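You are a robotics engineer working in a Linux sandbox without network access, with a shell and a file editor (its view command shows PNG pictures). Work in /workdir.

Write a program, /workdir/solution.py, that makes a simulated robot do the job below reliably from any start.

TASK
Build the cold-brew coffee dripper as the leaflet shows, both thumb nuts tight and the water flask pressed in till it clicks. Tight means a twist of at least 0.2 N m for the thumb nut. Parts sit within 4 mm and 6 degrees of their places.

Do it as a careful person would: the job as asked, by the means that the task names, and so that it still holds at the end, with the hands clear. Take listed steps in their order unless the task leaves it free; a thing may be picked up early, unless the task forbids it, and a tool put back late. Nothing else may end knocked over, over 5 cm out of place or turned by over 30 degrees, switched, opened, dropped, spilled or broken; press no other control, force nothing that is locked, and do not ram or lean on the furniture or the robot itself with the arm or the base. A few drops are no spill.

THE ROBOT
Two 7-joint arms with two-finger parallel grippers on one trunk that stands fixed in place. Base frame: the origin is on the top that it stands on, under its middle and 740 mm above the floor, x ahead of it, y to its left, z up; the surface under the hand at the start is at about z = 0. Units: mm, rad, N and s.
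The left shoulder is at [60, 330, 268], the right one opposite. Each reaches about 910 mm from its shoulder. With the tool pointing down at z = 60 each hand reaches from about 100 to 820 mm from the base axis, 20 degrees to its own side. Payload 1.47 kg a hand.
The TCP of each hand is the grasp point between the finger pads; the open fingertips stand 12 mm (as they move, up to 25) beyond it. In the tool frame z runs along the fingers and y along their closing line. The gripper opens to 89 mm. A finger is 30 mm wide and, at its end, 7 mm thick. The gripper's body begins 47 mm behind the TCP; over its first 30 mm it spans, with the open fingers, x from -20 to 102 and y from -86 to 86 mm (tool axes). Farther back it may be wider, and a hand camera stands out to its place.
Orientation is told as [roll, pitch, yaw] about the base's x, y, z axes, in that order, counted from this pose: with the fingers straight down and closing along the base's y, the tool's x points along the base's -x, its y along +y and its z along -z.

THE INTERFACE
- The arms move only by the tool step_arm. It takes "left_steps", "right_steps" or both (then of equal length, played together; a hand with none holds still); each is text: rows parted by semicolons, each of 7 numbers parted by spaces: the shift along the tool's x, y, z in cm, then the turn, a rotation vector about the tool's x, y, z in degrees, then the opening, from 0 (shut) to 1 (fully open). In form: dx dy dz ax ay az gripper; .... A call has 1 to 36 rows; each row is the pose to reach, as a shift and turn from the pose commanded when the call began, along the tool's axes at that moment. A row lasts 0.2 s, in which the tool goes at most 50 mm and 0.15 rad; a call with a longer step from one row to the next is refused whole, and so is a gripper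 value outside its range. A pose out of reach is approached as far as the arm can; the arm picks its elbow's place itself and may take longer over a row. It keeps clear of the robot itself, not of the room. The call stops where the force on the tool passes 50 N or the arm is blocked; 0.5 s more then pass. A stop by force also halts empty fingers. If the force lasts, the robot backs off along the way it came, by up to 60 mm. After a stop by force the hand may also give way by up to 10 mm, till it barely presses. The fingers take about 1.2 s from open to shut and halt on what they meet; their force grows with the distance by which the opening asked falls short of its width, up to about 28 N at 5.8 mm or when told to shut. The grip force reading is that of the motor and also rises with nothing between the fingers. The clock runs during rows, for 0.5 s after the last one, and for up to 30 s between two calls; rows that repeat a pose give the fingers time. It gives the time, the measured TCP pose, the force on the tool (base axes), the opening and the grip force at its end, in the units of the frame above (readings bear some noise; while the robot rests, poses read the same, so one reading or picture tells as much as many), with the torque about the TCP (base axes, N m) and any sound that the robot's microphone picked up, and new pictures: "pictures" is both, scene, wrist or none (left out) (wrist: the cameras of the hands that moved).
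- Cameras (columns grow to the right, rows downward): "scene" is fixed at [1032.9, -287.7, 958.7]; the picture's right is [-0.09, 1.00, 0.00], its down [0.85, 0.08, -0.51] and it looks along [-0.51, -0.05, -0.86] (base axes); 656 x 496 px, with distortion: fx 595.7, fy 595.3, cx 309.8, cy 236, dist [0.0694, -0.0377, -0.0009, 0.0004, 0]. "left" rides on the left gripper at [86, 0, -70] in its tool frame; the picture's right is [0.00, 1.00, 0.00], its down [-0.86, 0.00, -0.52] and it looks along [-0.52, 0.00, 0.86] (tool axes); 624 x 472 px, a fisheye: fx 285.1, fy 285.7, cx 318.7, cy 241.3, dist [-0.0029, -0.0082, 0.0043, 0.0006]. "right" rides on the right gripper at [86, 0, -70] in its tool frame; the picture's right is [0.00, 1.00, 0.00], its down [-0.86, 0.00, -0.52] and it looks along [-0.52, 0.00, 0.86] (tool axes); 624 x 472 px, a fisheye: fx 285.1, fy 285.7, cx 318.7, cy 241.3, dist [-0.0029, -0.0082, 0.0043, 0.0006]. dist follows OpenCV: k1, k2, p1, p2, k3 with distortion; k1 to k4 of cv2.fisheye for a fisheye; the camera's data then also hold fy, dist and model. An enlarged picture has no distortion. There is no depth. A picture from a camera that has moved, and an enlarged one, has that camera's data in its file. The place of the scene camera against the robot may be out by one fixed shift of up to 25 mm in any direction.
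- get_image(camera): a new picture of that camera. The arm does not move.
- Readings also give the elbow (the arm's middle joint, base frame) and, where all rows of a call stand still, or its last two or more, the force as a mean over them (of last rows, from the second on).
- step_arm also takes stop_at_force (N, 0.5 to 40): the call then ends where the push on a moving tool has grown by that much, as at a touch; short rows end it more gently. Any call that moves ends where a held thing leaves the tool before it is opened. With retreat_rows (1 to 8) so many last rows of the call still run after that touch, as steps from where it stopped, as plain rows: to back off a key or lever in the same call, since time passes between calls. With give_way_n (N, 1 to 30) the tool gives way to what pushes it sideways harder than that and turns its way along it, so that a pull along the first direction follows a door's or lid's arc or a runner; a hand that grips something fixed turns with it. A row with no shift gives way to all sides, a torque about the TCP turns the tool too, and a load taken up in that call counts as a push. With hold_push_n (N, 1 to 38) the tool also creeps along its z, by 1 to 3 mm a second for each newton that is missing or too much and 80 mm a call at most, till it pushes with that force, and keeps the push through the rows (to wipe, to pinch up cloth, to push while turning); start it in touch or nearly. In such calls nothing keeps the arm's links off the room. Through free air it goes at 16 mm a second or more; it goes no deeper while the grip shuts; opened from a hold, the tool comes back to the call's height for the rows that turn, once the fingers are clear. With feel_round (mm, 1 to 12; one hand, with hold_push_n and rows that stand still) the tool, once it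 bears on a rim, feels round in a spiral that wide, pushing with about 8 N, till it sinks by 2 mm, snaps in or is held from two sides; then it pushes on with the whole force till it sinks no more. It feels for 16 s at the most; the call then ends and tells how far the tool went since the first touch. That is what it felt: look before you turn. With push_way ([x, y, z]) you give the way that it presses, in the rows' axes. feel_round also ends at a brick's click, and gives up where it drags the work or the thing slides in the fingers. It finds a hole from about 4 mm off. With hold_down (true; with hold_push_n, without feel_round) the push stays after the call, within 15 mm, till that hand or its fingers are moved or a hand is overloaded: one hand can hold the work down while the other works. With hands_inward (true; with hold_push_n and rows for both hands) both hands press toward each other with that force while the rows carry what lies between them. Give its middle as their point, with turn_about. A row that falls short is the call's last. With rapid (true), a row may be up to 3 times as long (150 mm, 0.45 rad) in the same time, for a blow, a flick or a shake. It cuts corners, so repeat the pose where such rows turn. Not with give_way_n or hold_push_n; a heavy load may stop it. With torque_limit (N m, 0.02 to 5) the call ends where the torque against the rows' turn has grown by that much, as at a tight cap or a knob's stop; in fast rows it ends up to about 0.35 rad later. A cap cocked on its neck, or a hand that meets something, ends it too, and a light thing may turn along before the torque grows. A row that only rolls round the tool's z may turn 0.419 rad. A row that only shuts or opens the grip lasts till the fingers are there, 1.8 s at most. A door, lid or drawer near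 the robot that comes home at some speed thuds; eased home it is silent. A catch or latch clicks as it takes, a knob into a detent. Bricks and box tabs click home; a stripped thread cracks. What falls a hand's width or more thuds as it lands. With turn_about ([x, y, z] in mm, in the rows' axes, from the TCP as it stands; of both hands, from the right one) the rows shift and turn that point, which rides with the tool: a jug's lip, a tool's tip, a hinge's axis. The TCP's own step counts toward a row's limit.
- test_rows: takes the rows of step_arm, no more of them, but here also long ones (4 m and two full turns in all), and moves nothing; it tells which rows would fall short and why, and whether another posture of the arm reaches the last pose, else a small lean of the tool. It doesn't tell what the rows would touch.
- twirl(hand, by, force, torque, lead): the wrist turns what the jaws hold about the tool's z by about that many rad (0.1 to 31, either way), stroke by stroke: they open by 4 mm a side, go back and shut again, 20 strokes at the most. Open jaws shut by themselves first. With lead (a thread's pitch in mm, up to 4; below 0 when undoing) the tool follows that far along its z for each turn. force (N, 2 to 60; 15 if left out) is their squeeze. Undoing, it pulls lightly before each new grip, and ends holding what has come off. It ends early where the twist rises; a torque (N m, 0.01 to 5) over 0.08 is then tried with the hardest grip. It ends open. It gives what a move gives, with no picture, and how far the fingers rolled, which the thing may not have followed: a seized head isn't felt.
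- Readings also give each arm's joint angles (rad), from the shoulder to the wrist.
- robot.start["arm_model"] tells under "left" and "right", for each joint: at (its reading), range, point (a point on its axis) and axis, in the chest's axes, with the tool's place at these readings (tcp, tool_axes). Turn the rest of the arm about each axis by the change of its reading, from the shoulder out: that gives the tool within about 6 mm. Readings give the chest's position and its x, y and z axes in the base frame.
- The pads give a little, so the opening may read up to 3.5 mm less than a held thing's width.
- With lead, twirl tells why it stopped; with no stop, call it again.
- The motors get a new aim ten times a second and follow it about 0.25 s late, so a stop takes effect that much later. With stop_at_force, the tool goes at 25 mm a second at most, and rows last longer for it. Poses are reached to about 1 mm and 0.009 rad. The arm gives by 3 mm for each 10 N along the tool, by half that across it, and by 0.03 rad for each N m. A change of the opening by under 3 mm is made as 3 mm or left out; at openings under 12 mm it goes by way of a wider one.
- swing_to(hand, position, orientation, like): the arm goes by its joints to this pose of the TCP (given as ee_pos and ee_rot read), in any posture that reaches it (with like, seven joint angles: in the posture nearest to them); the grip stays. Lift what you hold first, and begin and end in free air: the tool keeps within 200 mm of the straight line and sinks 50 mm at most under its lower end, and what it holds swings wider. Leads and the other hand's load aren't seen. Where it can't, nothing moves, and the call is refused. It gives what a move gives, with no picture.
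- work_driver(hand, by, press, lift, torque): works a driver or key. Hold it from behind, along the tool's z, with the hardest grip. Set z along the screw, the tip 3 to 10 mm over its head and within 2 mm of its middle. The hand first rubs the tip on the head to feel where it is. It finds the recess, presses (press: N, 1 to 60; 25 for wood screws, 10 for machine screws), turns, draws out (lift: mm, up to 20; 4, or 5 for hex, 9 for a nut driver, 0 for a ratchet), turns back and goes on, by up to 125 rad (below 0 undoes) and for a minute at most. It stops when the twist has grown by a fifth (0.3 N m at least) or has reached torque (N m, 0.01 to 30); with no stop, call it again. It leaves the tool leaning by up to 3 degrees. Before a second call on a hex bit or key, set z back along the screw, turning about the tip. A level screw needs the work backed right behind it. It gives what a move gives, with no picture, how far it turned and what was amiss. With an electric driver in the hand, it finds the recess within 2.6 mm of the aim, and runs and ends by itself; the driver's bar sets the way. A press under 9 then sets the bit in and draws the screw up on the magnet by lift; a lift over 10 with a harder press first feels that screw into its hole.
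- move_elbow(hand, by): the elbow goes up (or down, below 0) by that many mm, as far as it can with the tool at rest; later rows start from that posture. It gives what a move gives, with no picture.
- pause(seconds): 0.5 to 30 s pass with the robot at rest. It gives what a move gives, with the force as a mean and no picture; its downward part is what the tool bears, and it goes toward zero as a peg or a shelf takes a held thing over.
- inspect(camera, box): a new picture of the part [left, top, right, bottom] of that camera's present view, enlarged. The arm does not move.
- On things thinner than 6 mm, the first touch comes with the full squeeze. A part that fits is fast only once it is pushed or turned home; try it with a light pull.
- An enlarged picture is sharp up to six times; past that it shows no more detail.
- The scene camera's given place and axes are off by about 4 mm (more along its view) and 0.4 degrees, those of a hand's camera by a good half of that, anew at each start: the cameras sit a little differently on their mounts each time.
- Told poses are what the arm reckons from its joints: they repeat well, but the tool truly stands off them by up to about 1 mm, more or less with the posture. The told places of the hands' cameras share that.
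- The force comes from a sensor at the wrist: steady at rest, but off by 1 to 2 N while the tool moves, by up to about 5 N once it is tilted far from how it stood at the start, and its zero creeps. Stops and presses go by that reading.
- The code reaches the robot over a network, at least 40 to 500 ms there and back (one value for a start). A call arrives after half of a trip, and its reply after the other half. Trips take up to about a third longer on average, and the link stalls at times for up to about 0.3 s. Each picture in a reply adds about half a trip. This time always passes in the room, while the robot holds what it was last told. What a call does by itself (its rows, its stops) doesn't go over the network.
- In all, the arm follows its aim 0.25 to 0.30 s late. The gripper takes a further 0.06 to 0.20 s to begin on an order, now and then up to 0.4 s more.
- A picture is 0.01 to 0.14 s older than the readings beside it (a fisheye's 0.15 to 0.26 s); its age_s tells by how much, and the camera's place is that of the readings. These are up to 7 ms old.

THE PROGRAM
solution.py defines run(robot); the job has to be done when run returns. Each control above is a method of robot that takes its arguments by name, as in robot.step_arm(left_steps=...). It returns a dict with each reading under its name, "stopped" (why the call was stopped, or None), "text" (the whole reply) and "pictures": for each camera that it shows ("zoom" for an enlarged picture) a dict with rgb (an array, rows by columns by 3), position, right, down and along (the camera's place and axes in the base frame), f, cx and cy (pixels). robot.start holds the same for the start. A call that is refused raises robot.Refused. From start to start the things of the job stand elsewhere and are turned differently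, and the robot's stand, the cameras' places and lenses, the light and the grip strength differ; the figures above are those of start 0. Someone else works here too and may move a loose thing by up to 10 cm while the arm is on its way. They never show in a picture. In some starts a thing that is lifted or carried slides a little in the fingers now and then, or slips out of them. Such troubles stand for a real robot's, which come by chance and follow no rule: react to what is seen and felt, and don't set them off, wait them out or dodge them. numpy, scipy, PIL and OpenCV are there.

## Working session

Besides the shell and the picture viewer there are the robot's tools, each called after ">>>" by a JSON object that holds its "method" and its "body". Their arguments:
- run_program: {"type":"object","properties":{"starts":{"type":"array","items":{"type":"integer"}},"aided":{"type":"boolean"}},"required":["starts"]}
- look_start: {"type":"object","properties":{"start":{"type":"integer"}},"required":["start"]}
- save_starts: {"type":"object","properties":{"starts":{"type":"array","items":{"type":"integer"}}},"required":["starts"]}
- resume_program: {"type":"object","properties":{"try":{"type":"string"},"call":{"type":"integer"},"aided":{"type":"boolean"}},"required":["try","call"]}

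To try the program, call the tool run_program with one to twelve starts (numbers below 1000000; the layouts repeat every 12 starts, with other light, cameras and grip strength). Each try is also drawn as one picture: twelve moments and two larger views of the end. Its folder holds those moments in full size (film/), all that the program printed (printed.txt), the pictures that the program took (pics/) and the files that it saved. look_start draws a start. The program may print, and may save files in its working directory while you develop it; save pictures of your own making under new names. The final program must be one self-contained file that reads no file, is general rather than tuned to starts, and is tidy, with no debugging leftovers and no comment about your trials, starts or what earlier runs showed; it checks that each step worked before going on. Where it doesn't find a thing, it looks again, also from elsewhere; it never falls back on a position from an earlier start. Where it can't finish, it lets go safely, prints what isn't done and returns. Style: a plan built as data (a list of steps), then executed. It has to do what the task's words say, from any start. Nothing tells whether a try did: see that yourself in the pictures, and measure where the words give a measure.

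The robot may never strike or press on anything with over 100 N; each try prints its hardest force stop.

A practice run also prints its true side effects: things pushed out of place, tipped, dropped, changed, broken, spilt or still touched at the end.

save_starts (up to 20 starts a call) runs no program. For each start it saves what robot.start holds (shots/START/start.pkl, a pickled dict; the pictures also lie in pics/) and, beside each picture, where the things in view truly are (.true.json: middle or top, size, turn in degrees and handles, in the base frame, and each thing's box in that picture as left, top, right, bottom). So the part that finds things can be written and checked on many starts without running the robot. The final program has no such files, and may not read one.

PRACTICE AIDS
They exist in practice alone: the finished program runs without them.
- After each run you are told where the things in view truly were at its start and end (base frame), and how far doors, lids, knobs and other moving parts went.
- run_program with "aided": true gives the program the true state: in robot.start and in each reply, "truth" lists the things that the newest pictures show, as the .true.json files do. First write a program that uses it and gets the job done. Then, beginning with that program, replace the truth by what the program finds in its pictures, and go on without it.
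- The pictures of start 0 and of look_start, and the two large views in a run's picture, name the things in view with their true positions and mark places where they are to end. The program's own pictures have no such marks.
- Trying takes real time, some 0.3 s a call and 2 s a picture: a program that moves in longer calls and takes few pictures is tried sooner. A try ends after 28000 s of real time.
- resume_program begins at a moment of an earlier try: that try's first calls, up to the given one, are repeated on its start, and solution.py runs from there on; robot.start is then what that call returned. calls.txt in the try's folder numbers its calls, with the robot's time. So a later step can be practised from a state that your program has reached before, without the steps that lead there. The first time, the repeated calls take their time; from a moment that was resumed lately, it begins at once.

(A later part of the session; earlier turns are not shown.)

```bash
cd /workdir && cat src/00_head* src/10_geometry* src/20_parts* src/30_vision*
```

```text
"""Builds the cold-brew coffee dripper of the leaflet."""

import collections
import contextlib
import copy
import functools
import itertools
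from dataclasses import dataclass

import cv2
import numpy as np
from scipy import ndimage
from scipy.sparse import csgraph
from scipy.spatial.transform import Rotation

# ---------------------------------------------------------------- geometry

X, Y, Z = np.eye(3)


def unit(v):
    v = np.asarray(v, float)
    return v / (np.linalg.norm(v, axis=-1, keepdims=True) + 1e-12)


def spin(axis, angle):
    """Rotation matrices about a coordinate axis (0, 1, 2), for any shape of angles in rad."""
    angle = np.asarray(angle, float)
    i, j = (axis + 1) % 3, (axis + 2) % 3
    m = np.zeros(angle.shape + (3, 3))
    m[..., axis, axis] = 1
    m[..., i, i] = m[..., j, j] = np.cos(angle)
    m[..., j, i] = np.sin(angle)
    m[..., i, j] = -np.sin(angle)
    return m


def turn(vector):
    return Rotation.from_rotvec(vector).as_matrix()


def turn_vector(matrix):
    return Rotation.from_matrix(matrix).as_rotvec()


def turn_onto(a, b):
    """The smallest rotation that takes direction a to direction b."""
    axis = np.cross(a, b)
    if np.linalg.norm(axis) < 1e-9:
        axis = np.cross(a, X if abs(a[0]) < 0.9 else Y)
    return turn(unit(axis) * angle_between(a, b))


def angle_between(a, b):
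    return np.arccos(np.clip(np.sum(unit(a) * unit(b), -1), -1, 1))


def wrap(angle):
    return (angle + np.pi) % (2 * np.pi) - np.pi


def heading(angle, rise=0.0):
    return np.array([np.cos(angle) * np.cos(rise), np.sin(angle) * np.cos(rise), np.sin(rise)])


def frame(position=(0, 0, 0), axes=None):
    pose = np.eye(4)
    pose[:3, 3] = position
    if axes is not None:
        pose[:3, :3] = axes
    return pose


def inverse(pose):
    return frame(-pose[:3, 3] @ pose[:3, :3], pose[:3, :3].T)


def shifted(pose, by):
    return frame(pose[:3, 3] + by, pose[:3, :3])


def to_world(pose, points):
    return np.asarray(points, float) @ pose[:3, :3].T + pose[:3, 3]


def carried(poses, points):
    """The same points, carried along by each of several poses."""
    poses = np.asarray(poses)
    return points @ poses[..., :3, :3].swapaxes(-1, -2) + poses[..., None, :3, 3]


def to_local(pose, points):
    return (np.asarray(points, float) - pose[:3, 3]) @ pose[:3, :3]


def blend(a, b, share):
    rotation = turn(share * turn_vector(b[:3, :3] @ a[:3, :3].T))
    return frame(a[:3, 3] + share * (b[:3, 3] - a[:3, 3]), rotation @ a[:3, :3])


def apart(a, b):
    """Distance (mm) and angle (rad) between two poses."""
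    return np.linalg.norm(a[:3, 3] - b[:3, 3]), np.linalg.norm(turn_vector(a[:3, :3].T @ b[:3, :3]))


# ---------------------------------------------------------------- solids


class Region:
    """Signed distance to a plane region that is given as an outline followed by its holes."""

    def __init__(self, loops):
        self.low = loops[0].min(0) - 6
        extent = loops[0].max(0) + 6 - self.low
        self.cell = max(0.1, np.sqrt(extent.prod()) / 600)
        mask = np.zeros(np.ceil(extent / self.cell).astype(int)[::-1] + 1, np.uint8)
        for k, loop in enumerate(loops):
            corners = np.round((loop - self.low) / self.cell * 16).astype(np.int32)
            cv2.fillPoly(mask, [corners], int(k == 0), shift=4)
        outside = cv2.distanceTransform(1 - mask, cv2.DIST_L2, cv2.DIST_MASK_PRECISE)
        inside = cv2.distanceTransform(mask, cv2.DIST_L2, cv2.DIST_MASK_PRECISE)
        self.field = (outside - np.maximum(inside - 1, 0)) * self.cell

    def __call__(self, u, v):
        u, v = (u - self.low[0]) / self.cell, (v - self.low[1]) / self.cell
        cu, cv = np.clip(u, 0, self.field.shape[1] - 1), np.clip(v, 0, self.field.shape[0] - 1)
        near = self.field[(cv + 0.5).astype(int), (cu + 0.5).astype(int)]
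        beyond = np.hypot(u - cu, v - cv) * self.cell
        return np.where(beyond > 0, np.hypot(near - 6, beyond + 6), near)


def spaced(low, high, spacing):
    return np.linspace(low, high, int(np.ceil(np.max(np.abs(high - low)) / spacing)) + 1)


def along_lines(starts, ends, spacing):
    """Evenly spaced points, with their tangents, on straight segments."""
    lengths = np.linalg.norm(ends - starts, axis=1)
    marks = np.concatenate([[0], np.cumsum(lengths)])
    at = np.arange(spacing / 2, marks[-1], spacing)
    index = np.searchsorted(marks, at, side="right") - 1
    tangents = unit(ends - starts)[index]
    return starts[index] + tangents * (at - marks[index])[:, None], tangents


class Slab:
    """A plane region drawn out along z."""

    def __init__(self, loops, bottom, top):
        self.loops, self.bottom, self.top = [np.array(loop, float) for loop in loops], bottom, top
        self.region = Region(self.loops)
        self.box = np.array([[*self.loops[0].min(0), bottom], [*self.loops[0].max(0), top]])

    def distance(self, p):
        flat = self.region(p[..., 0], p[..., 1])
        rise = np.maximum(self.bottom - p[..., 2], p[..., 2] - self.top)
        return np.minimum(np.maximum(flat, rise), 0) + np.hypot(np.maximum(flat, 0), np.maximum(rise, 0))

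    def edges(self, eye, spacing):
        starts, ends = [], []
        for loop in self.loops:
            low, high = (np.insert(loop, 2, z, axis=1) for z in (self.bottom, self.top))
            side = np.roll(low, -1, 0) - low
            sharp = angle_between(side, np.roll(side, 1, 0)) > 0.7
            starts += [low, high, low[sharp]]
            ends += [np.roll(low, -1, 0), np.roll(high, -1, 0), high[sharp]]
        return along_lines(np.vstack(starts), np.vstack(ends), spacing)

    def skin(self, spacing):
        flat = np.vstack([along_lines(loop, np.roll(loop, -1, 0), spacing)[0] for loop in self.loops])
        return np.vstack([np.insert(flat, 2, z, axis=1) for z in spaced(self.bottom, self.top, spacing)])


class Lathe:
    """A profile of (radius, z) corners turned about z."""

    def __init__(self, profile, centre=(0, 0), plain=()):
        self.profile, self.centre = np.array(profile, float), np.array([*centre, 0.0])
        self.rims = np.array([p for k, p in enumerate(self.profile) if p[0] > 0 and k not in plain])
        mirrored = self.profile.copy()
        mirrored[mirrored[:, 0] == 0, 0] = -30
        self.region = Region([mirrored])
        radius, z = self.profile[:, 0].max(), self.profile[:, 1]
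        self.box = self.centre + [[-radius, -radius, z.min()], [radius, radius, z.max()]]

    def distance(self, p):
        return self.region(np.hypot(p[..., 0] - self.centre[0], p[..., 1] - self.centre[1]), p[..., 2])

    def edges(self, eye, spacing):
        points, tangents = [], []
        for radius, z in self.rims:
            a = np.linspace(0, 2 * np.pi, max(8, int(2 * np.pi * radius / spacing)), endpoint=False)
            points.append(np.stack([radius * np.cos(a), radius * np.sin(a), np.full_like(a, z)], 1))
            tangents.append(np.stack([-np.sin(a), np.cos(a), 0 * a], 1))
        eye = eye - self.centre
        for (r0, z0), (r1, z1) in zip(self.profile, self.profile[1:]):
            if z1 - z0 < 0.6 * spacing:
                continue
            cosine = (r0 + (eye[2] - z0) * (r1 - r0) / (z1 - z0)) / (np.hypot(eye[0], eye[1]) + 1e-9)
            if abs(cosine) < 1:
                rays = np.array([heading(np.arctan2(eye[1], eye[0]) + s * np.arccos(cosine)) for s in (1, -1)])
                outline = along_lines(rays * r0 + Z * z0, rays * r1 + Z * z1, spacing)
                points.append(outline[0])
                tangents.append(outline[1])
        return np.vstack(points) + self.centre, np.vstack(tangents)

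    def skin(self, spacing):
        rows = np.vstack([self.rims, along_lines(self.profile[:-1], self.profile[1:], spacing)[0]])
        points = [r * heading(a) + z * Z for r, z in rows for a in spaced(0, 2 * np.pi, spacing / max(r, 1))[1:]]
        return np.array(points) + self.centre


class Taper:
    """A block between two level rectangles, each given as (z, least x, most x, least y, most y)."""

    def __init__(self, one, other):
        self.low, self.high = np.array(sorted([one, other]), float)
        both = np.array([self.low, self.high])
        self.box = np.array([both[:, [1, 3, 0]].min(0), both[:, [2, 4, 0]].max(0)])
        self.slant = 1 / np.hypot(1, (self.high - self.low)[1:] / (self.high - self.low)[0])

    def distance(self, p):
        share = np.clip((p[..., 2] - self.low[0]) / (self.high[0] - self.low[0]), 0, 1)[..., None]
        sides = (p[..., [0, 0, 1, 1]] - self.low[1:] - share * (self.high - self.low)[1:]) * self.slant
        gaps = np.stack([np.maximum(-sides[..., 0], sides[..., 1]), np.maximum(-sides[..., 2], sides[..., 3]),
                         np.maximum(self.low[0] - p[..., 2], p[..., 2] - self.high[0])])
        return np.minimum(gaps.max(0), 0) + np.linalg.norm(np.maximum(gaps, 0), axis=0)

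    def edges(self, eye, spacing):
        low, high = (np.array([[r[1], r[3], r[0]], [r[2], r[3], r[0]], [r[2], r[4], r[0]], [r[1], r[4], r[0]]])
                     for r in (self.low, self.high))
        return along_lines(np.vstack([low, high, low]),
                           np.vstack([np.roll(low, 1, 0), np.roll(high, 1, 0), high]), spacing)

    def skin(self, spacing):
        levels, points = spaced(self.low, self.high, spacing), []
        for k, (z, x0, x1, y0, y1) in enumerate(levels):
            points += [(x, y, z) for x in spaced(x0, x1, spacing) for y in spaced(y0, y1, spacing)
                       if k in (0, len(levels) - 1) or x in (x0, x1) or y in (y0, y1)]
        return np.array(points)


class Balls:
    """A cluster of balls."""

    def __init__(self, middles, radii):
        self.middles, self.radii = middles, radii
        self.box = np.array([(middles - radii[:, None]).min(0), (middles + radii[:, None]).max(0)])

    def distance(self, p):
        return np.min(np.linalg.norm(p[..., None, :] - self.middles, axis=-1) - self.radii, -1)


class Ground:
    """All that lies under z = 0."""

    box = np.array([[-2e3, -2e3, -1e3], [2e3, 2e3, 0]])

    def distance(self, p):
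        return p[..., 2]


class Shape:
    """A union of solids."""

    def __init__(self, *solids):
        self.solids = solids
        self.box = np.array([np.min([s.box[0] for s in solids], 0), np.max([s.box[1] for s in solids], 0)])
        self.middle = self.box.mean(0)
        self.corners = np.array(list(itertools.product(*self.box.T)))
        self.reach = np.linalg.norm(self.box[1] - self.middle)

    def distance(self, points):
        return np.min([s.distance(points) for s in self.solids], 0)

    @functools.cache
    def skin(self, spacing):
        return np.vstack([s.skin(spacing) for s in self.solids])

    def centroid(self):
        return self.skin(self.reach / 20).mean(0)

    def edges(self, eye, spacing):
        """Creases and outlines seen from eye, as points and tangents."""
        points, tangents = (np.vstack(a) for a in zip(*[s.edges(eye, spacing) for s in self.solids]))
        seen = ~self.hides(points, eye)
        return points[seen], tangents[seen]

    def hides(self, points, eye, margin=-0.3):
        """Which of the points this shape covers from eye."""
        rays = unit(eye - points)
        with np.errstate(divide="ignore", invalid="ignore"):
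            cuts = (self.box[:, None] + np.array([-1, 1])[:, None, None] * max(margin, 0) - points) / rays
        at = np.maximum(np.nanmax(cuts.min(0), 1), 0.5)
        end = np.minimum(np.nanmin(cuts.max(0), 1), np.linalg.norm(eye - points, axis=1))
        covered = np.zeros(len(points), bool)
        live = np.flatnonzero(at < end)
        for step in range(60):
            if not len(live):
                break
            gap = self.distance(points[live] + rays[live] * at[live, None]) - margin
            covered[live[gap < 0]] = True
            at[live] += np.maximum(gap, 0.6 + 0.12 * step)
            live = live[(gap >= 0) & (at[live] < end[live])]
        return covered


def circle(radius, x=0.0, start=0.0, end=360.0, y=0.0):
    a = np.radians(np.linspace(start, end, max(4, int(abs(end - start) / 5)), endpoint=end - start < 360))
    return np.stack([x + radius * np.cos(a), y + radius * np.sin(a)], 1)


def rectangle(length, width, x=0.0, y=0.0, corner=0.0):
    signs = [(1, 1), (-1, 1), (-1, -1), (1, -1)]
    middles = [(x + s * (length / 2 - corner), y + t * (width / 2 - corner)) for s, t in signs]
    if not corner:
        return np.array(middles)
    return np.vstack([circle(corner, mx, 90 * k, 90 * k + 90, my) for k, (mx, my) in enumerate(middles)])


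def shelf_outline(length, width, corner, boss):
    bar = rectangle(length, width, corner=corner)
    meet = np.degrees(np.arcsin(width / 2 / boss))
    quarter = len(bar) // 4
    return np.vstack([bar[:quarter], circle(boss, 0, meet, 180 - meet), bar[quarter:3 * quarter],
                      circle(boss, 0, 180 + meet, 360 - meet), bar[3 * quarter:]])


# ---------------------------------------------------------------- the kit (mm; z is up in the finished dripper)


@dataclass(eq=False)
class Kind:
    name: str
    shape: Shape
    colour: str = ""
    folds: int = 0          # equal turns about z; 0 for a round part
    grip: tuple = ()        # lowest z, highest z and width of the stretch that the pads take
    leans: tuple = (0, -15, 15, -30, 30, -45, 45, -60, 60, -75, -90, 90, -135, 135)    # degrees from the tool to -z
    play: tuple = ((0.4, 0.4, 0.3), (0.003, 0.003, 0.004))     # how far (mm, rad) it may stand off its place
    stands: bool = True     # whether it stays upright on a flat top
    clarity: float = 1.0    # how well its edges show; less for glass


def turned(profile, plain=()):
    return Shape(Lathe(profile, plain=plain))


def block(length, width, x, y, bottom, top):
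    return Slab([rectangle(length, width, x, y)], bottom, top)


def ring(inner, outer, bottom, top, centre=(0, 0)):
    return Lathe([(inner, bottom), (outer, bottom), (outer, top), (inner, top)], centre)


SPAN = 75.1
BOARD_TOP = 11.0
SOCKETS = [rectangle(16.8, 16.8, x) for x in (SPAN, -SPAN)]

PLINTH = Kind("plinth", Shape(Slab([rectangle(210, 110, corner=12.5), *SOCKETS], 2, 34), ring(30.15, 34, 34, 38.1)),
              "walnut", 2, play=(1e-3, 1e-5))
POST = Kind("post", Shape(block(16, 16, 0, 0, 0, 122), block(12, 12, 0, 0, 122, 222),
                          Lathe([(0, 222), (3.7, 222), (3.7, 245), (2.7, 246), (0, 246)], plain=(1, 2))),
            "beech", 4, (62, 121, 16), (-45, -55, -65, -90, 75, 90), (0.3, (0.006, 0.006, 0.02)), False)
WIDE_SHELF = Kind("wide shelf", Shape(Slab([shelf_outline(190, 34, 8.5, 37), circle(23.3),
                                            rectangle(13, 13, SPAN), rectangle(13, 13, -SPAN)], 0.3, 10)),
                  "walnut", 2, (0, 10, 74), (0,))
NARROW_SHELF = Kind("narrow shelf", Shape(Slab([shelf_outline(190, 34, 8.5, 27), circle(13.4),
                                                circle(4.5, SPAN), circle(4.5, -SPAN)], 0.3, 10)),
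< truncated lines 372-379 >
...= Kind("sieve", turned([(0, 0), (22.9, 0), (22.9, 2.7), (22.1, 3.1), (3, 3.1), (3, 24), (8, 24), (8, 39),
                              (7, 40), (0, 40)], plain=(2,)),
             "steel", 0, (24, 39, 16))
NUT = Kind("thumb nut", turned([(4.25, 0), (9, 0), (9, 4), (13.6, 4), (13.6, 16), (4.25, 16)]),
           "brass", 0, (4, 16, 27), (0, -20, 20, -40, 40, -62, 62, -90, 90, -118, 118, 180))
VALVE = Kind("valve", turned([(0, 0), (1.4, 0), (3, 9), (12.7, 9), (12.7, 28), (20.75, 28), (20.75, 46), (16.3, 46),
                              (15.4, 45), (15.4, 32), (0, 32)], plain=(2, 9)),
             "brass", 0, (28, 46, 41.5), stands=False)
FLASK = Kind("flask", turned([(0, 0), (14.2, 0), (15, 0.8), (15, 16.7), (29, 27.8), (29, 85), (26.5, 85), (26.5, 30),
                              (0, 30)], plain=(1, 7)),
             "blue", 0, (28, 85, 58), clarity=0.82)
LID = Kind("lid", turned([(0, 0), (25.8, 0), (25.8, 7), (29, 7), (29, 12), (28, 13), (7.9, 13), (10, 28), (8, 30),
                          (0, 30)], plain=(1, 2, 5)),
           "walnut", 0, (15, 29, 20))

TALL_HOLDER, LOW_HOLDER = (300, -110), (300, -25)
TABLE = Kind("table", Shape(Ground()))
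BOARD = Kind("parts board", Shape(block(740, 340, 0, 0, 0, BOARD_TOP)), "grey", 2)
FIXTURES = Kind("rails and holders",
                Shape(block(10, 115, -100, -92.5, BOARD_TOP, 19), block(10, 115, 60, -92.5, BOARD_TOP, 21),
                      block(180, 10, -255, 95, BOARD_TOP, 19), block(180, 10, -255, -15, BOARD_TOP, 19),
                      ring(13.4, 19, BOARD_TOP, 39, TALL_HOLDER), ring(15.8, 22, BOARD_TOP, 23, LOW_HOLDER)),
                "", 1)
LEAFLET = Kind("leaflet", Shape(Taper((0, -210, 210, -99, -93), (267, -210, 210, 37, 43)),
                                Taper((0, -210, 210, -97, 97), (6, -210, 210, -97, 97))), "paper", 1)
SHEETS = {BOARD: ((-370, -170, BOARD_TOP), (740, 0, 0), (0, 340, 0)),     # a corner and the sides of the big face
          LEAFLET: ((-210, -99, 0), (420, 0, 0), (0, 136, 267))}
MAST = Kind("mast", Shape(Lathe([(0, 0), (52, 0), (52, 55), (42, 75), (30, 100), (0, 100)]),
                          block(190, 56, -12, 0, 100, 130), Taper((130, -22, 20, -18, 18), (900, -140, 20, -18, 18))))
STAND = Kind("arm base", turned([(0, 0), (63, 0), (63, 12), (46, 12), (46, 320), (0, 320)]))

FENCE = Kind("room that the cameras don't search", Shape(*(Taper((0, -900, 1200, *ys), (900, -900, 1200, *ys))
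                                                           for ys in ((-1500, -790), (790, 1500)))))
HAZE = Kind("room that unseen things may take",
            Shape(Slab([rectangle(2400, 2400), circle(250, 60, y=330), circle(250, 60, y=-330)], 0, 290)))
CROWD = Kind("room that unseen parts may take", Shape(block(1000, 620, 0, 0, 0, 90)))


@dataclass(eq=False)
class Body:
    kind: Kind
    pose: np.ndarray
    home: np.ndarray = None     # its pose on the plinth, once it is part of the dripper

    @property
    def shape(self):
        return self.kind.shape

    @property
    def middle(self):
        return to_world(self.pose, self.shape.middle)

    @property
    def tilt(self):
        return angle_between(self.pose[:3, 2], Z)


def gaps(points, bodies, limit=28.0):
    """Distances from points to the nearest of the bodies; limit where that is farther."""
    flat = points.reshape(-1, 3)
    least = np.full(len(flat), float(limit))
    low, high = flat.min(0), flat.max(0)
    for body in bodies:
        corners = to_world(body.pose, body.shape.corners)
        start, end = corners.min(0) - limit, corners.max(0) + limit
        if np.all(start < high) and np.all(end > low):
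            near = np.flatnonzero(np.all((flat > start) & (flat < end), 1))
            least[near] = np.minimum(least[near], body.shape.distance(to_local(body.pose, flat[near])))
    return least.reshape(points.shape[:-1])


# ---------------------------------------------------------------- pictures

TONES = np.log(np.arange(256, dtype=np.float32) + 20)
EDGE_SLOPE = 0.02       # change of tone per pixel at which an edge begins to count
EDGE_SWELL = 0.15       # how far (mm) all of a part's outline may seem moved outwards or inwards


def told_pose(picture):
    axes = np.array([picture["right"], picture["down"], picture["along"]]).T
    return frame(picture["position"], Rotation.from_matrix(axes).as_matrix())


class View:
    """A picture with the pose of its camera (axes: right, down, along).

    Blinds are (shape, pose, margin) of what stood in the way; grey is the tone of the parts board in this camera.
    """

    def __init__(self, picture, camera, blinds=(), grey=None):
        self.rgb, self.camera, self.blinds, self.grey = picture["rgb"], camera, list(blinds), grey
        self.focal = np.array([picture["f"], picture.get("fy", picture["f"])])
        self.centre = np.array([picture["cx"], picture["cy"]])
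        self.model, self.dist = picture.get("model"), picture.get("dist")

    @property
    def eye(self):
        return self.camera[:3, 3]

    def project(self, points):
        p = to_local(self.camera, points)
        off, depth = np.hypot(p[..., 0], p[..., 1]) + 1e-9, np.maximum(p[..., 2], 1e-3)
        if self.model == "fisheye":
            angle = np.arctan2(off, p[..., 2])
            scale = angle * np.polyval([*self.dist[::-1], 1], np.minimum(angle, 1.4) ** 2) / off
        elif self.model:
            scale = np.polyval([self.dist[1], self.dist[0], 1], np.minimum(off / depth, 1) ** 2) / depth
        else:
            scale = 1 / depth
        return p[..., :2] * scale[..., None] * self.focal + self.centre

    def contains(self, pixels, border=3):
        size = np.array(self.rgb.shape[1::-1])
        inside = np.all((pixels > border) & (pixels < size - 1 - border), -1)
        if self.model == "fisheye":
            inside &= np.linalg.norm(pixels - self.centre, axis=-1) < 300 - border
        return inside

    def shows(self, points, others=()):
        """Which points lie in the picture, covered neither by the hand nor by other bodies."""
        seen = self.contains(self.project(points))
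        for shape, pose, margin in [*self.blinds, *others]:
            if seen.any():
                seen[seen] = ~shape.hides(to_local(pose, points[seen]), to_local(pose, self.eye), margin)
        return seen

    def sample(self, image, pixels):
        flat = np.clip(pixels, -9, 9999).reshape(-1, 2).astype(np.float32)
        rows = np.resize(flat, (len(flat) // 1000 + 1, 1000, 2))
        values = cv2.remap(image, rows, None, cv2.INTER_LINEAR, borderMode=cv2.BORDER_REPLICATE)
        return values.reshape(-1, *image.shape[2:])[:len(flat)].reshape(pixels.shape[:-1] + image.shape[2:])

    def smooth(self, sigma):
        return cv2.GaussianBlur(cv2.LUT(self.rgb, TONES), (0, 0), sigma)

    def cover(self, bodies):
        """A map of the pixels that the hulls of some bodies take."""
        mask = np.zeros(self.rgb.shape[:2], np.uint8)
        for body in bodies:
            pixels = self.project(to_world(body.pose, body.shape.skin(body.shape.reach / 8)))
            cv2.fillConvexPoly(mask, cv2.convexHull(np.clip(pixels, -2e3, 2e3).astype(np.int32)), 1)
        return cv2.dilate(mask, np.ones((5, 5)))

    def match_edges(self, points, tangents, reach):
        """Looks for an edge across each model edge, within reach (mm).

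        Gives the direction in space in which each point would have to move, how far (mm),
        the size of a pixel there (mm) and how distinct the edge is (0 to 1).
        """
        rays = unit(points - self.eye)
        normals = unit(np.cross(tangents, rays))
        pixels = self.project(points)
        ahead = unit(self.project(points + 0.1 * tangents) - pixels)
        across = np.stack([-ahead[:, 1], ahead[:, 0]], 1)
        gain = np.sum((self.project(points + 0.1 * normals) - pixels) * across, 1) / 0.1
        gain = np.where(np.abs(gain) < 1e-3, 1e-3, gain)
        span = max(2.5, reach * np.median(np.abs(gain)))
        stride = max(0.5, span / 14)
        steps = np.arange(-np.ceil(span / stride) - 3, np.ceil(span / stride) + 4) * stride
        image = self.smooth(0.8 if stride < 1 else 1.4 if stride < 2 else 2.4)
        grid = pixels[:, None] + steps[None, :, None] * across[:, None]
        strips = [self.sample(image, grid + k * max(1.5, stride) * ahead[:, None]) for k in (-2, -1, 0, 1, 2)]
        slopes = np.diff(np.mean(strips, 0), axis=1)
        slopes = np.linalg.norm(slopes[:, 1:] + slopes[:, :-1], axis=2) / (2 * stride) * max(1, stride)
        inner, offsets = slopes[:, 1:-1], steps[2:-2]
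        peak = (inner >= slopes[:, :-2]) & (inner > slopes[:, 2:])
        distinct = inner ** 2 / (inner ** 2 + EDGE_SLOPE ** 2)
        best = np.argmax(peak * distinct * inner ** 0.25 * np.exp(-(offsets / span) ** 2), 1)
        row = np.arange(len(points))
        left, mid, right = (slopes[row, best + k] for k in range(3))
        found = offsets[best] + stride * np.clip((left - right) / (2 * (left + right - 2 * mid) - 1e-9), -0.5, 0.5)
        usable = peak[row, best] & (np.abs(np.sum(tangents * rays, 1)) < 0.97)
        return normals, found / gain, 1 / np.abs(gain), distinct[row, best] * usable


def visible_edges(shape, pose, view, others, spacing):
    points, tangents = shape.edges(to_local(pose, view.eye), spacing)
    seen = view.shows(to_world(pose, points), others)
    return points[seen], tangents[seen]


def as_blinds(bodies):
    return [(body.shape, body.pose, 1.0) for body in bodies]


class Belief:
    """A pose to be fitted, and how far (mm, rad) it may be off along and about the axes of a pivot frame.

    A belief may ride on another one, which then stands for a motion of the room.
    """

    def __init__(self, pose, shift, twist, pivot=None, rides_on=None):
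        self.pivot, self.rides_on = np.eye(4) if pivot is None else pivot, rides_on
        self.prior = self.centre = pose @ self.pivot
        self.stiffness = np.concatenate([np.broadcast_to(shift, 3), np.broadcast_to(twist, 3)]) ** -2.0

    @property
    def pose(self):
        own = self.centre @ inverse(self.pivot)
        return self.rides_on.pose @ own if self.rides_on else own

    @property
    def departure(self):
        change = inverse(self.prior) @ self.centre
        return np.concatenate([change[:3, 3], turn_vector(change[:3, :3])])

    def nudge(self, step):
        self.centre = self.centre @ frame(step[:3], turn(step[3:]))

    def sway(self, points, normals):
        return sway(self.pose @ self.pivot, points, normals)


def sway(pose, points, normals):
    """How far points move along their normals as a frame shifts along and turns about its axes."""
    normals = normals @ pose[:3, :3]
    return np.hstack([normals, np.cross(to_local(pose, points), normals)])


def fit(items, views, others, reaches, slack=(), correction=None):
    """Moves the beliefs of (shape, belief) items till their edges lie on those of the views.

    Gives the share of their edges that agree. Slack is how far (mm) each view's camera may be off, and
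    correction a belief about the mount that they share; the views are then corrected too.
    """
    plain = [view.camera for view in views]
    slips = [Belief(np.eye(4), play, 1e-4) for play in slack]
    beliefs = [*(belief for _, belief in items), *(belief.rides_on for _, belief in items), correction, *slips]
    beliefs = [belief for belief in dict.fromkeys(beliefs) if belief]
    stiffness = np.concatenate([*(belief.stiffness for belief in beliefs), np.full(len(items), EDGE_SWELL ** -2)])
    for reach in reaches:
        rows = []
        for (i, (shape, belief)), (k, view) in itertools.product(enumerate(items), enumerate(views)):
            pose, cover = belief.pose, [*others, *((s, b.pose, 0.5) for s, b in items if b is not belief)]
            edges, tangents = visible_edges(shape, pose, view, cover, np.clip(shape.reach / 60, 1.2, 5))
            if len(edges) < 8:
                continue
            points = to_world(pose, edges)
            normals, offsets, pixel, distinct = view.match_edges(points, tangents @ pose[:3, :3].T, reach)
            sways = {b: b.sway(points, normals) for b in (belief, belief.rides_on) if b}
            sways.update({b: -sway(view.camera, points, normals) for b in (correction, *slips[k:k + 1])})
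            swell = shape.distance(edges + normals @ pose[:3, :3]) - shape.distance(edges - normals @ pose[:3, :3])
            jacobian = np.hstack([*(sways.get(b, np.zeros((len(points), 6))) for b in beliefs),
                                  np.outer(np.clip(swell, -1, 1), np.arange(len(items)) == i)])
            trust = distinct * min(1, 150 / len(points)) / (0.1 ** 2 + (0.7 * pixel) ** 2)
            rows.append((jacobian, offsets, pixel, distinct, trust))
        if not rows:
            return 0.0
        jacobian, offsets, pixel, distinct, trust = (np.concatenate(column) for column in zip(*rows))
        pull = stiffness * np.concatenate([*(belief.departure for belief in beliefs), np.zeros(len(items))])
        step = np.zeros(len(stiffness))
        for k in range(8):
            scale = np.maximum(np.hypot(0.5 * pixel, 0.12), reach / 2 * 0.8 ** k)
            weights = trust / (1 + ((offsets - jacobian @ step) / scale) ** 2) ** 2
            step = np.linalg.solve(jacobian.T @ (jacobian * weights[:, None]) + np.diag(stiffness),
                                   jacobian.T @ (weights * offsets) - pull)
        for belief, part in zip(beliefs, step[:-len(items)].reshape(-1, 6)):
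            belief.nudge(part)
        for view, camera, slip in zip(views, plain, slips):
            view.camera = camera @ (correction.pose if correction else np.eye(4)) @ slip.pose
    return np.sum(distinct * (np.abs(offsets - jacobian @ step) < np.hypot(0.8 * pixel, 0.3))) / (len(pixel) + 10)


def best_fit(items_with, views, others, plays):
    """Fits items with more and more play (mm) till they agree well; gives the best agreement, and their poses.

    A play that comes again is tried from another first pose.
    """
    best, random = None, np.random.default_rng(0)
    for k, play in enumerate(plays):
        items = items_with(play)
        if play in plays[:k]:
            belief = items[0][1].rides_on or items[0][1]
            belief.nudge(random.normal(0, 1.2, 6) / np.sqrt(belief.stiffness))
        wide = [reach for reach in (2.5 * play, 1.8 * play, 1.2 * play, 0.7 * play) if reach > 3]
        agreement = fit(items, [copy.copy(view) for view in views] if len(views) > 1 else views, others,
                        (*wide, 3, 2, 1.2, 0.8, 0.5), [0.3] * len(views) if len(views) > 1 else ())
        if not best or agreement > best[0] + 0.04:
            best = agreement, [belief.pose for _, belief in items]
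            LOG.keep(items, play)  #DEV
        if agreement > 0.8:
            break
    LOG.fit(views, best[0])  #DEV
    return best
```

```bash
cd /workdir && sed -n 38,56p src/20_parts*; cat src/33_finding* src/40_arm*
```

```text
WIDE_SHELF = Kind("wide shelf", Shape(Slab([shelf_outline(190, 34, 8.5, 37), circle(23.3),
                                            rectangle(13, 13, SPAN), rectangle(13, 13, -SPAN)], 0.3, 10)),
                  "walnut", 2, (0, 10, 74), (0,))
NARROW_SHELF = Kind("narrow shelf", Shape(Slab([shelf_outline(190, 34, 8.5, 27), circle(13.4),
                                                circle(4.5, SPAN), circle(4.5, -SPAN)], 0.3, 10)),
                    "walnut", 2, (0, 10, 54), (0,))
CARAFE = Kind("carafe", turned([(0, 0), (27, 0), (29, 2), (29, 51), (22, 69), (24, 77), (24, 79), (22, 79),
                                (20, 69), (27, 51), (27, 4), (0, 4)], plain=(1, 3, 4, 5, 7, 8, 9, 10)),
              "green", 0, (3, 51, 58), clarity=0.75)
GLASS = Kind("grounds glass", turned([(0, 0), (21.3, 0), (22.5, 1.4), (22.5, 22), (27.5, 22), (27.5, 70), (25, 70),
                                      (25, 45.1), (0, 45.1)], plain=(1,)),
             "coffee", 0, (22, 70, 55), clarity=0.85)
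SIEVE = Kind("sieve", turned([(0, 0), (22.9, 0), (22.9, 2.7), (22.1, 3.1), (3, 3.1), (3, 24), (8, 24), (8, 39),
                              (7, 40), (0, 40)], plain=(2,)),
             "steel", 0, (24, 39, 16))
NUT = Kind("thumb nut", turned([(4.25, 0), (9, 0), (9, 4), (13.6, 4), (13.6, 16), (4.25, 16)]),
           "brass", 0, (4, 16, 27), (0, -20, 20, -40, 40, -62, 62, -90, 90, -118, 118, 180))
VALVE = Kind("valve", turned([(0, 0), (1.4, 0), (3, 9), (12.7, 9), (12.7, 28), (20.75, 28), (20.75, 46), (16.3, 46),
                              (15.4, 45), (15.4, 32), (0, 32)], plain=(2, 9)),
# ---------------------------------------------------------------- finding things

USUAL_GREY = np.array([0.155, -0.02, 4.45])     # warmth, redness and brightness of the parts board
COLOURS = {                                     # their ranges against the board's, and how softly these end
    "grey": [((-0.09, 0.09), (-0.08, 0.08), (-0.8, 0.5))],
    "paper": [((-0.08, 0.16), (-0.08, 0.1), (0.1, 2))],
    "beech": [((0.32, 0.62), (-0.07, 0.06), (-0.7, 2))],
    "walnut": [((0.26, 0.9), (0.075, 1), (-3, 0))],
    "brass": [((0.56, 9), (-9, 0.02), (-3, 2)), ((0.05, 9), (-9, -0.03), (0.55, 2))],
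    "green": [((-0.12, 0.42), (-0.3, -0.04), (-0.6, 0.3))],
    "blue": [((-9, -0.09), (-1, 0.03), (-1, 0.4)), ((-9, 0.1), (-0.06, -0.015), (-0.8, -0.25))],
    "coffee": [((0.03, 0.4), (0.03, 0.4), (-1.5, -0.5))],
    "steel": [((-0.15, 0.1), (-0.05, 0.08), (0, 2))],
}
COLOUR_SOFTNESS = (0.02, 0.012, 0.05)


def tones(view, sigma):
    """Warmth, redness and brightness of each pixel."""
    logs = np.log(np.maximum(np.exp(view.smooth(sigma)) - 16, 1))
    return logs @ np.float32([[0.55, 0.83, 1 / 3], [0.28, -1.38, 1 / 3], [-0.83, 0.55, 1 / 3]])


def colour_map(view, colour):
    """How well each pixel has a colour, from 0 to 1."""
    tone = tones(view, 0.8 if view.model else 1.4) - np.float32(view.grey)
    likeness = np.max([np.prod([np.clip(0.5 + np.minimum(tone[..., k] - low, high - tone[..., k]) / (2 * soft), 0, 1)
                                for k, ((low, high), soft) in enumerate(zip(box, COLOUR_SOFTNESS))], 0)
                       for box in COLOURS[colour]], 0)
    if colour == "steel":
        scale = view.focal[0] / np.linalg.norm(view.eye - [*view.eye[:2] / 2, 0])
        around = cv2.medianBlur(np.clip(tone[..., 2] * 100 + 128, 0, 255).astype(np.uint8), int(25 * scale) * 2 + 1)
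        likeness *= np.clip((tone[..., 2] * 100 + 128 - around - 5) / 6, 0, 1)
        likeness = cv2.morphologyEx(likeness, cv2.MORPH_CLOSE, np.ones((int(4 * scale) + 1,) * 2))
    return likeness.astype(np.float32)


def sharpness(view, points):
    """How much a view tells about places: it falls with the size of a pixel there."""
    return 1 / (0.8 + np.linalg.norm(points - view.eye, axis=-1) / view.focal[0]) ** 2


class Poll:
    """A grid of places over the table, and where they show in the views."""

    def __init__(self, views, area, reach, known, step=7.0, heights=(10, 25, 42, 60)):
        self.step, self.heights = step, heights
        lines = [np.arange(-half, half + 1, step) for half in reach]
        self.places = to_world(area, np.stack(np.meshgrid(*lines, heights, indexing="ij"), -1))
        self.ballots = []
        for view in views:
            seen = view.shows(self.places.reshape(-1, 3), as_blinds(known)).reshape(self.places.shape[:-1])
            self.ballots.append((view, view.project(self.places[seen]), seen, sharpness(view, self.places[seen])))

    def votes(self, colour, alike=()):
        """The weight of the views that show a colour at each place, and of all that show no alike body there."""
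        votes, voters = np.zeros((2, *self.places.shape[:-1]))
        for view, pixels, seen, weights in self.ballots:
            weights = weights * (1 - view.sample(view.cover(alike), pixels))
            votes[seen] += weights * view.sample(colour_map(view, colour), pixels)
            voters[seen] += weights
        return votes, voters

    def sheet(self, kind, corner, along, across):
        """The merit and the pose of the best match of a thing's big face, which is given by a corner and two sides."""
        votes, voters = self.votes(kind.colour)
        votes = (2 * votes - 0.8 * voters) / (voters + 0.05)
        u, v = np.meshgrid(*(np.arange(-45, length + 45, 7) / length for length in map(np.linalg.norm, (along, across))))
        points = corner + u.reshape(-1, 1) * along + v.reshape(-1, 1) * across
        inside = (np.maximum(np.abs(u - 0.5), np.abs(v - 0.5)) < 0.5).ravel()
        weights = np.where(inside, 1 / inside.sum(), -0.6 / (~inside).sum()) * (points[:, 2] > 0)
        levels = np.argmin(np.abs(points[:, 2:] - self.heights), 1)
        half, best = int((kind.shape.reach + 70) / self.step), (-np.inf, None)
        for axes in spin(2, np.radians(np.arange(0, 360 / kind.folds, 3))):
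            cells = np.round(points @ axes[:2].T / self.step).astype(int) + half
            stencil = np.zeros((2 * half + 1, 2 * half + 1, len(self.heights)))
            np.add.at(stencil, (*cells.T, levels), weights)
            merits = sum(cv2.filter2D(votes[..., k], -1, stencil[..., k], borderType=cv2.BORDER_CONSTANT)
                         for k in set(levels))
            if merits.max() > best[0]:
                best = merits.max(), frame(self.places[..., 0, :].reshape(-1, 3)[np.argmax(merits)] * [1, 1, 0], axes)
        return best

    def spots(self, kind, known, count):
        """The places with most of a kind's colour that no known body accounts for."""
        votes, voters = self.votes(kind.colour, [body for body in known if body.kind.colour in (kind.colour, "paper")])
        votes = (votes / (voters + 0.15)) ** 2
        size = np.sort(kind.shape.box[1] - kind.shape.box[0])[1] / self.step
        taken = gaps(self.places, [body for body in known if body.kind.colour != "grey"], 9) < 7
        near, far = (ndimage.gaussian_filter(votes * ~taken, (size * s, size * s, 0)) for s in (0.3, 1.0))
        votes = near - 0.8 * far
        peaks = votes == ndimage.maximum_filter(votes, (int(size) + 3, int(size) + 3, 7))
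        order = np.argsort(-votes[peaks])[:count]
        return [place for place, vote in zip(self.places[peaks][order], votes[peaks][order])
                if vote > 0.12 * votes.max()]


class Patch:
    """The edges, sorted by direction, and the colour that a view shows on a plane that faces it."""

    def __init__(self, view, kind, middle, cell, known):
        along = unit(middle - view.eye)
        self.camera = frame(view.eye, turn_onto(Z, along))
        self.zoom = np.linalg.norm(middle - view.eye) / cell
        self.half = int(kind.shape.reach * 1.25 / cell) + 16
        steps = np.arange(-self.half, self.half + 1) * cell
        plane = middle + steps[:, None, None] * self.camera[:3, 1] + steps[:, None] * self.camera[:3, 0]
        pixels = view.project(plane)
        density = view.focal[0] / self.zoom
        tone = view.sample(view.smooth(max(0.7, round(density) / 2)), pixels)
        front = (view.eye + (plane - view.eye) * (1 - min(kind.shape.reach, 40) / cell / self.zoom)).reshape(-1, 3)
        seen = view.shows(front, as_blinds(known)).reshape(plane.shape[:-1])
        down, right = np.gradient(tone, axis=(0, 1))
        slopes = np.array([np.linalg.norm(right * np.cos(a) + down * np.sin(a), axis=2)
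                           for a in np.arange(8) * np.pi / 8])
        least = 1.2 * EDGE_SLOPE * min(density, 1.3)
        edges = slopes ** 2 / (slopes ** 2 + least ** 2) * (slopes / (slopes.max(0) + 1e-6)) ** 4
        edges = ndimage.gaussian_filter(edges, (0, 0.7, 0.7))
        self.edges = ((edges - 0.8 * ndimage.gaussian_filter(edges, (0, 4, 4))) * seen).ravel()
        self.colour = np.where(seen, view.sample(colour_map(view, kind.colour), pixels), 0.4).ravel()
        self.weight = sharpness(view, middle) * seen[self.half // 2:-self.half // 2, self.half // 2:-self.half // 2].mean()

    def cells(self, points):
        p = to_local(self.camera, points)
        return p[:, :2] / np.maximum(p[:, 2:], 1) * self.zoom

    def index(self, cells, limit):
        cells = np.clip(np.round(cells), -limit, limit).astype(int)
        return cells[:, 1] * (2 * self.half + 1) + cells[:, 0]

    def scores(self, kind, pose, shifts):
        """How well a part at pose, moved by each of the shifts, matches."""
        eye = unit(to_local(pose, self.camera[:3, 3]) - kind.shape.centroid)
        bearing = np.arctan2(eye[1], eye[0])
        if not kind.folds:
            pose, bearing = pose @ frame(axes=spin(2, bearing)), 0
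        grain = 0.2 if kind.folds else 0.07
        points, tangents, skin = sketch(kind, round(bearing / grain) * grain, round(np.arcsin(eye[2]) / grain) * grain)
        middle = to_world(pose, kind.shape.centroid)
        moves = self.index(self.cells(middle + shifts), 14)[:, None] + len(self.colour) // 2
        cells = self.cells(to_world(pose, points))
        run = self.cells(to_world(pose, points + tangents)) - cells
        bins = np.round(np.arctan2(run[:, 0], -run[:, 1]) / np.pi * 8).astype(int) % 8
        edges = self.edges[moves + self.index(cells, self.half - 14) + bins * len(self.colour)].mean(1)
        colour = self.colour[moves + self.index(self.cells(to_world(pose, skin)), self.half - 14)].mean(1)
        return self.weight * (edges + 0.3 * colour)


@functools.cache
def sketch(kind, bearing, rise):
    """A few of a kind's edges as seen from one direction, and a few points within it."""
    shape = kind.shape
    points, tangents = shape.edges(shape.centroid + heading(bearing, rise) * (250 + 3 * shape.reach), shape.reach / 20)
    some = np.linspace(0, len(points) - 1, 100).astype(int)
    skin = shape.skin(shape.reach / 8)
    skin = skin[np.random.default_rng(0).integers(len(skin), size=50)]
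    return points[some], tangents[some], skin + 0.1 * (shape.centroid - skin)


@functools.cache
def attitudes(kind):
    """The ways in which a thing may be turned where it lies."""
    if not kind.folds:
        k = np.arange(300)
        return np.array([turn_onto(Z, heading(a, b)) for a, b in zip(k * 2.39996, np.arcsin(1 - k / 149.5))])
    pitches = np.radians([90, 78, 102, 66, 114] if kind is POST else [0])
    yaws = np.radians(np.arange(0, 180 if kind.folds == 2 else 360, 4))
    return np.array([spin(2, yaw) @ spin(1, pitch) for yaw in yaws for pitch in pitches])


def best_views(views, middle, known, count):
    """The sharpest views of a place that see it from unlike sides."""
    views = [view for view in views if view.shows(middle[None] + [0, 0, 15], as_blinds(known))[0]]
    merits = np.array([sharpness(view, middle) for view in views])
    chosen = []
    while len(chosen) < min(count, len(views)):
        chosen.append(views[np.argmax(merits)])
        merits *= [min(1, angle_between(view.eye - middle, chosen[-1].eye - middle) / 0.7) for view in views]
    return chosen


def guesses(kind, views, middle, known, count):
    """The unlike poses near a place at which a kind matches the views best."""
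    step, turns = max(2.5, kind.shape.reach / 25), attitudes(kind)
    steps = np.arange(-4, 5) * step
    shifts = np.array(list(itertools.product(steps, steps, steps[1:-1] if kind.grip else [0])))
    for _ in range(5):
        patches = [Patch(view, kind, middle, step / 2, known) for view in views]
        poses = [frame(middle - axes @ kind.shape.centroid, axes) for axes in turns]
        scores = np.array([sum(patch.scores(kind, pose, shifts) for patch in patches) for pose in poses])
        shift = shifts[np.argmax(scores.max(0))]
        if np.abs(shift).max() < 3.5 * step:
            break
        middle = middle + shift
    merits, found = scores.max(1), []
    for _ in range(count):
        best = np.argmax(merits)
        found.append(shifted(poses[best], shifts[np.argmax(scores[best])]))
        axis = 0 if kind.folds in (1, 2) else 2
        merits[angle_between(turns[:, :, axis], turns[best, :, axis]) < 0.45] = -np.inf
    return found


def colour_share(kind, pose, views, known):
    """How much of a part has its colour in the views."""
    skin = to_world(pose, sketch(kind, 0, 0)[2])
    samples = [view.sample(colour_map(view, kind.colour), view.project(skin[view.shows(skin, as_blinds(known))]))
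               for view in views]
    return np.concatenate([[0], *samples]).mean()


def look_alikes(kind, pose):
    """Poses with much the same outline: a post that is slid along itself, a round part that is turned end for end."""
    if kind is POST:
        return [pose @ frame(Z * slide) for slide in range(-105, 106, 15) if slide]
    return [] if kind.folds else [pose @ frame(Z * sum(kind.grip[:2]), spin(0, np.pi))]


def unrest(kind, pose, known):
    """What speaks against a pose at which a part floats, or sinks into something."""
    return 0.04 * max(0, abs(gaps(to_world(pose, kind.shape.skin(kind.shape.reach / 8)), known).min()) - 1.5)


def recognise(kind, views, middle, known):
    """The merit and the pose of the best match of a kind near a place."""
    standing = [body for body in known if body.kind not in (BOARD, TABLE)]
    if not kind.grip:
        middle = np.array([*middle[:2], kind.shape.centroid[2] + BOARD_TOP])
    views, size = best_views(views, middle, standing, 4), max(1, kind.shape.reach / 60)

    def refined(pose):
        belief = Belief(pose, (10, 10, 10 if kind.grip else 1), (0.2 if kind.grip else 0.003,) * 2 + (0.2,),
                        frame(kind.shape.middle))
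        agreement = fit([(kind.shape, belief)], views, as_blinds(standing), (4 * size, 2.5 * size, 1.5 * size, 1.5))
        return (agreement + 0.4 * colour_share(kind, belief.pose, views, standing)
                - (unrest(kind, belief.pose, known) if kind.grip else 0), belief.pose)

    if not views:
        return 0.0, None
    best = max(map(refined, guesses(kind, views, middle, standing, 1 if kind.folds else 3)), key=merit_of)
    return max([best, *map(refined, look_alikes(kind, best[1]))], key=merit_of)


def merit_of(find):
    return find[0]


# ---------------------------------------------------------------- the arms and hands as models

SIDES = ("right", "left")
OTHER = {"right": "left", "left": "right"}
PARKED = {"right": (130, -600, 400), "left": (310, 410, 450)}
SHOULDER = {"left": np.array([60.0, 330, 268]), "right": np.array([60.0, -330, 268])}
JOINT_SIGN = {"left": np.array([-1.0, 1, -1, 1, -1, 1, -1]), "right": np.ones(7)}
JOINT_LOW = np.array([-3.054, -2.024, -3.054, -0.052, -3.054, -1.658, -3.054])
JOINT_HIGH = np.array([3.054, 2.059, 3.054, 3.159, 3.054, 3.106, 3.054])
JOINT_LEVERS = np.array([500.0, 500, 300, 400, 200, 250, 110])     # mm that the hand goes for each rad
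RAISE = np.array([0, -1.0, 0, 0, 0, -0.4, 0])                       # turns of the joints that raise the hand
GAZE = np.radians(18)                                               # lean of the tool from a line of sight
UPPER_ARM, FOREARM, WRIST = np.array([52.5, 0, 293]), np.array([-77.5, 0, 342.5]), np.array([-76, 0, 246.9])
POINTING_DOWN = np.diag([-1.0, 1, -1])
FULL_GAP = 88.9
PAD_LENGTH, PAD_HALF_WIDTH = 42.0, 15.0


def links(side, joints):
    """Axes of the seven links, and the places of the elbow, the wrist and the TCP."""
    joints = np.asarray(joints) * JOINT_SIGN[side]
    axes = [spin(2, joints[..., 0])]
    for k in range(1, 7):
        axes.append(axes[-1] @ spin(2 - k % 2, joints[..., k]))
    elbow = SHOULDER[side] + axes[2] @ UPPER_ARM
    wrist = elbow + axes[3] @ FOREARM
    return axes, elbow, wrist, wrist + axes[5] @ WRIST


def tool_pose(side, joints):
    axes, _, _, tcp = links(side, joints)
    pose = np.zeros(tcp.shape[:-1] + (4, 4))
    pose[..., :3, :3], pose[..., :3, 3], pose[..., 3, 3] = axes[6] * [-1, -1, 1], tcp, 1
    return pose


def joint_room(joints):
    return np.minimum(joints - JOINT_LOW, JOINT_HIGH - joints)


def postures(side, pose):
    """Joint angles that reach a tool pose, in closed form for each angle of the last joint."""
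    q7 = np.linspace(-2.9, 2.9, 84)
    wrist_axes = pose[:3, :3] @ spin(2, -q7 - np.pi)
    line = pose[:3, 3] - wrist_axes @ WRIST - SHOULDER[side]
    reach = np.linalg.norm(line, axis=1)
    upper, fore = np.linalg.norm(UPPER_ARM), np.linalg.norm(FOREARM)
    found = []
    with np.errstate(invalid="ignore"):
        q4 = (np.arccos((reach ** 2 - upper ** 2 - fore ** 2) / (2 * upper * fore))
              + angle_between(UPPER_ARM, FOREARM))
        in_forearm = unit(spin(1, -q4) @ UPPER_ARM + FOREARM)
        in_wrist = np.einsum("nji,nj->ni", wrist_axes, unit(line))
        for bend in (1, -1):
            q6 = wrap(bend * np.arccos(in_forearm[:, 2] / np.hypot(in_wrist[:, 0], in_wrist[:, 2]))
                      - np.arctan2(in_wrist[:, 0], in_wrist[:, 2]))
            unbent = np.einsum("nij,nj->ni", spin(1, q6), in_wrist)
            q5 = wrap(np.arctan2(0, in_forearm[:, 0]) - np.arctan2(unbent[:, 1], unbent[:, 0]))
            m = wrist_axes @ spin(1, -q6) @ spin(2, -q5) @ spin(1, -q4)
            for s in (1, -1):
                found.append(np.stack([np.arctan2(s * m[:, 1, 2], s * m[:, 0, 2]), s * np.arccos(m[:, 2, 2]),
                                       np.arctan2(s * m[:, 2, 1], -s * m[:, 2, 0]), q4, q5, q6, q7], 1))
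    found = np.concatenate(found) * JOINT_SIGN[side]
    return found[np.all(joint_room(found) > 0.1, 1)]


def strain(side, joints):
    """How awkward a posture is: a low elbow, twisted links, joints near their ends, a straight elbow or wrist."""
    elbow = links(side, joints)[1]
    return ((np.maximum(0, 520 - elbow[..., 2]) / 110) ** 2 + 0.25 * joints[..., 2] ** 2
            + 0.25 * joints[..., 4] ** 2 + 8 * np.sum(np.maximum(0, 0.45 - joint_room(joints)) ** 2, -1)
            + 8 * np.maximum(0, 0.85 - joints[..., 3]) ** 2 + 5 * np.maximum(0, 0.4 - np.abs(joints[..., 5])) ** 2)


def follow(side, joints, poses):
    """The joint angles with which an arm follows tool poses, or None where it can't."""
    path = []
    for pose in poses:
        before = joints
        for _ in range(8):
            axes, elbow, wrist, tcp = links(side, joints)
            miss = np.concatenate([(pose[:3, 3] - tcp) / 300, turn_vector(pose[:3, :3] @ (axes[6] * [-1, -1, 1]).T)])
            if np.linalg.norm(miss) < 1e-3:
                break
            hinges = np.array([axes[k][:, 2 - k % 2] for k in range(7)]) * JOINT_SIGN[side][:, None]
            levers = tcp - np.array([SHOULDER[side]] * 3 + [elbow, wrist, wrist, tcp])
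            jacobian = np.hstack([np.cross(hinges, levers) / 300, hinges])
            joints = joints + jacobian @ np.linalg.solve(jacobian.T @ jacobian + 1e-4 * np.eye(6), miss)
        else:
            return None
        if joint_room(joints).min() < 0.05 or np.abs(joints - before).max() > 0.5:
            return None
        path.append(joints)


def straight(start, end, spacing=15.0):
    """Tool poses along the straight way from start to end, without the first."""
    distance, angle = apart(start, end)
    count = max(1, int(np.ceil(max(distance / spacing, angle / 0.12))))
    return [blend(start, end, (k + 1) / count) for k in range(count)]


def arm_balls(side, joints):
    """Middles of balls that fill an arm, from the shoulder to the flange; their radii are BALL_RADII."""
    axes, elbow, wrist, tcp = links(side, joints)
    shoulder = SHOULDER[side]
    balls = [shoulder + axes[1] @ [0, y * JOINT_SIGN[side][0], z] for y, z in ((80, 0), (80, 55), (80, 110), (20, 130))]
    balls += [shoulder + axes[2] @ np.array(p, float) for p in ((0, 0, 190), (25, 0, 245), (52, 0, 293))]
    balls += [elbow + axes[3] @ np.array([-77.5 * min(1, z / 80), 0, z]) for z in np.linspace(45, 342.5, 7)]
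    balls += [(wrist + tcp) / 2 - axes[6][..., 2] * 115] + [tcp - axes[6][..., 2] * z for z in (245, 205, 170)]
    return np.stack(balls, -2)


BALL_RADII = np.array([47.0] * 4 + [45] * 3 + [44] * 7 + [42] * 4)
BALL_BULGES = np.array([10.0] * 4 + [30, 55, 60] + [60, 55, 35, 30, 40, 50, 50] + [15, 8, 5, 8])
FOREARM_BALLS, WRIST_BALLS = 7, 12
HAND_BALLS = np.array([[0, 22, -115], [0, -22, -115], [0, 50, -60], [0, -50, -60], [0, 0, -20], [92, 0, -82],
                       [-40, 0, -98]], float)
HAND_BALL_RADII = np.array([36.0, 36, 28, 28, 30, 26, 24])


def fingertip(gap):
    """How far the fingertips stand beyond the TCP; they swing on links of 55 mm."""
    return np.sqrt(55 ** 2 - ((gap - 18) / 2) ** 2) - 30


class Hand:
    """The gripper at one opening, in the tool frame."""

    def __init__(self, gap):
        half, tip = gap / 2, fingertip(gap)
        knee_y = np.interp(gap, [0, 27, 58, 89], [52, 64, 74, 86])
        knee_z = np.interp(gap, [0, 27, 58, 89], [-38, -45, -53, -62])
        root = tip - PAD_LENGTH

        def pair(*pieces):
            return [Taper(*[(z, -x, x, *sorted((s * y0, s * y1))) for z, x, y0, y1 in piece])
                    for piece in pieces for s in (1, -1)]

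        fingers = pair([(tip, 15, half, half + 7), (tip - 11, 15, half, half + 7)],
                       [(tip - 11, 15.5, half, half + 13), (root, 15.5, half, half + 13)])
        linkage = pair([(root, 14, half + 3, half + 16), (-72, 14, 14, 26)],
                       [(root + 3, 9, half + 8, half + 18), (knee_z, 9, knee_y - 24, knee_y)],
                       [(knee_z, 7, knee_y - 24, knee_y + 2), (-88, 7, 40, max(52, knee_y - 18))])
        housing = Taper((-46, -23, 23, -52, 52), (-150, -38, 38, -46, 46))
        extras = [Taper((-78, -58, -25, -18, 18), (-117, -58, -25, -18, 18)),
                  Taper((-62, 75, 104, -18, 18), (-100, 80, 112, -18, 18)),
                  Taper((-85, 72, 90, -8, 8), (-125, 30, 48, -8, 8))]
        self.shape = Shape(*fingers, *linkage, housing)
        self.fine = Shape(*fingers).skin(5.2)
        self.coarse = Shape(*linkage, housing, *extras).skin(13)
        self.points = np.vstack([self.fine, self.coarse])
        self.radii = np.concatenate([np.zeros(len(self.fine)), np.full(len(self.coarse), 4.0)])


@functools.cache
def hand_at(gap):
    return Hand(gap)


def hand(gap):
    return hand_at(round(min(max(gap, 0), FULL_GAP)))
```

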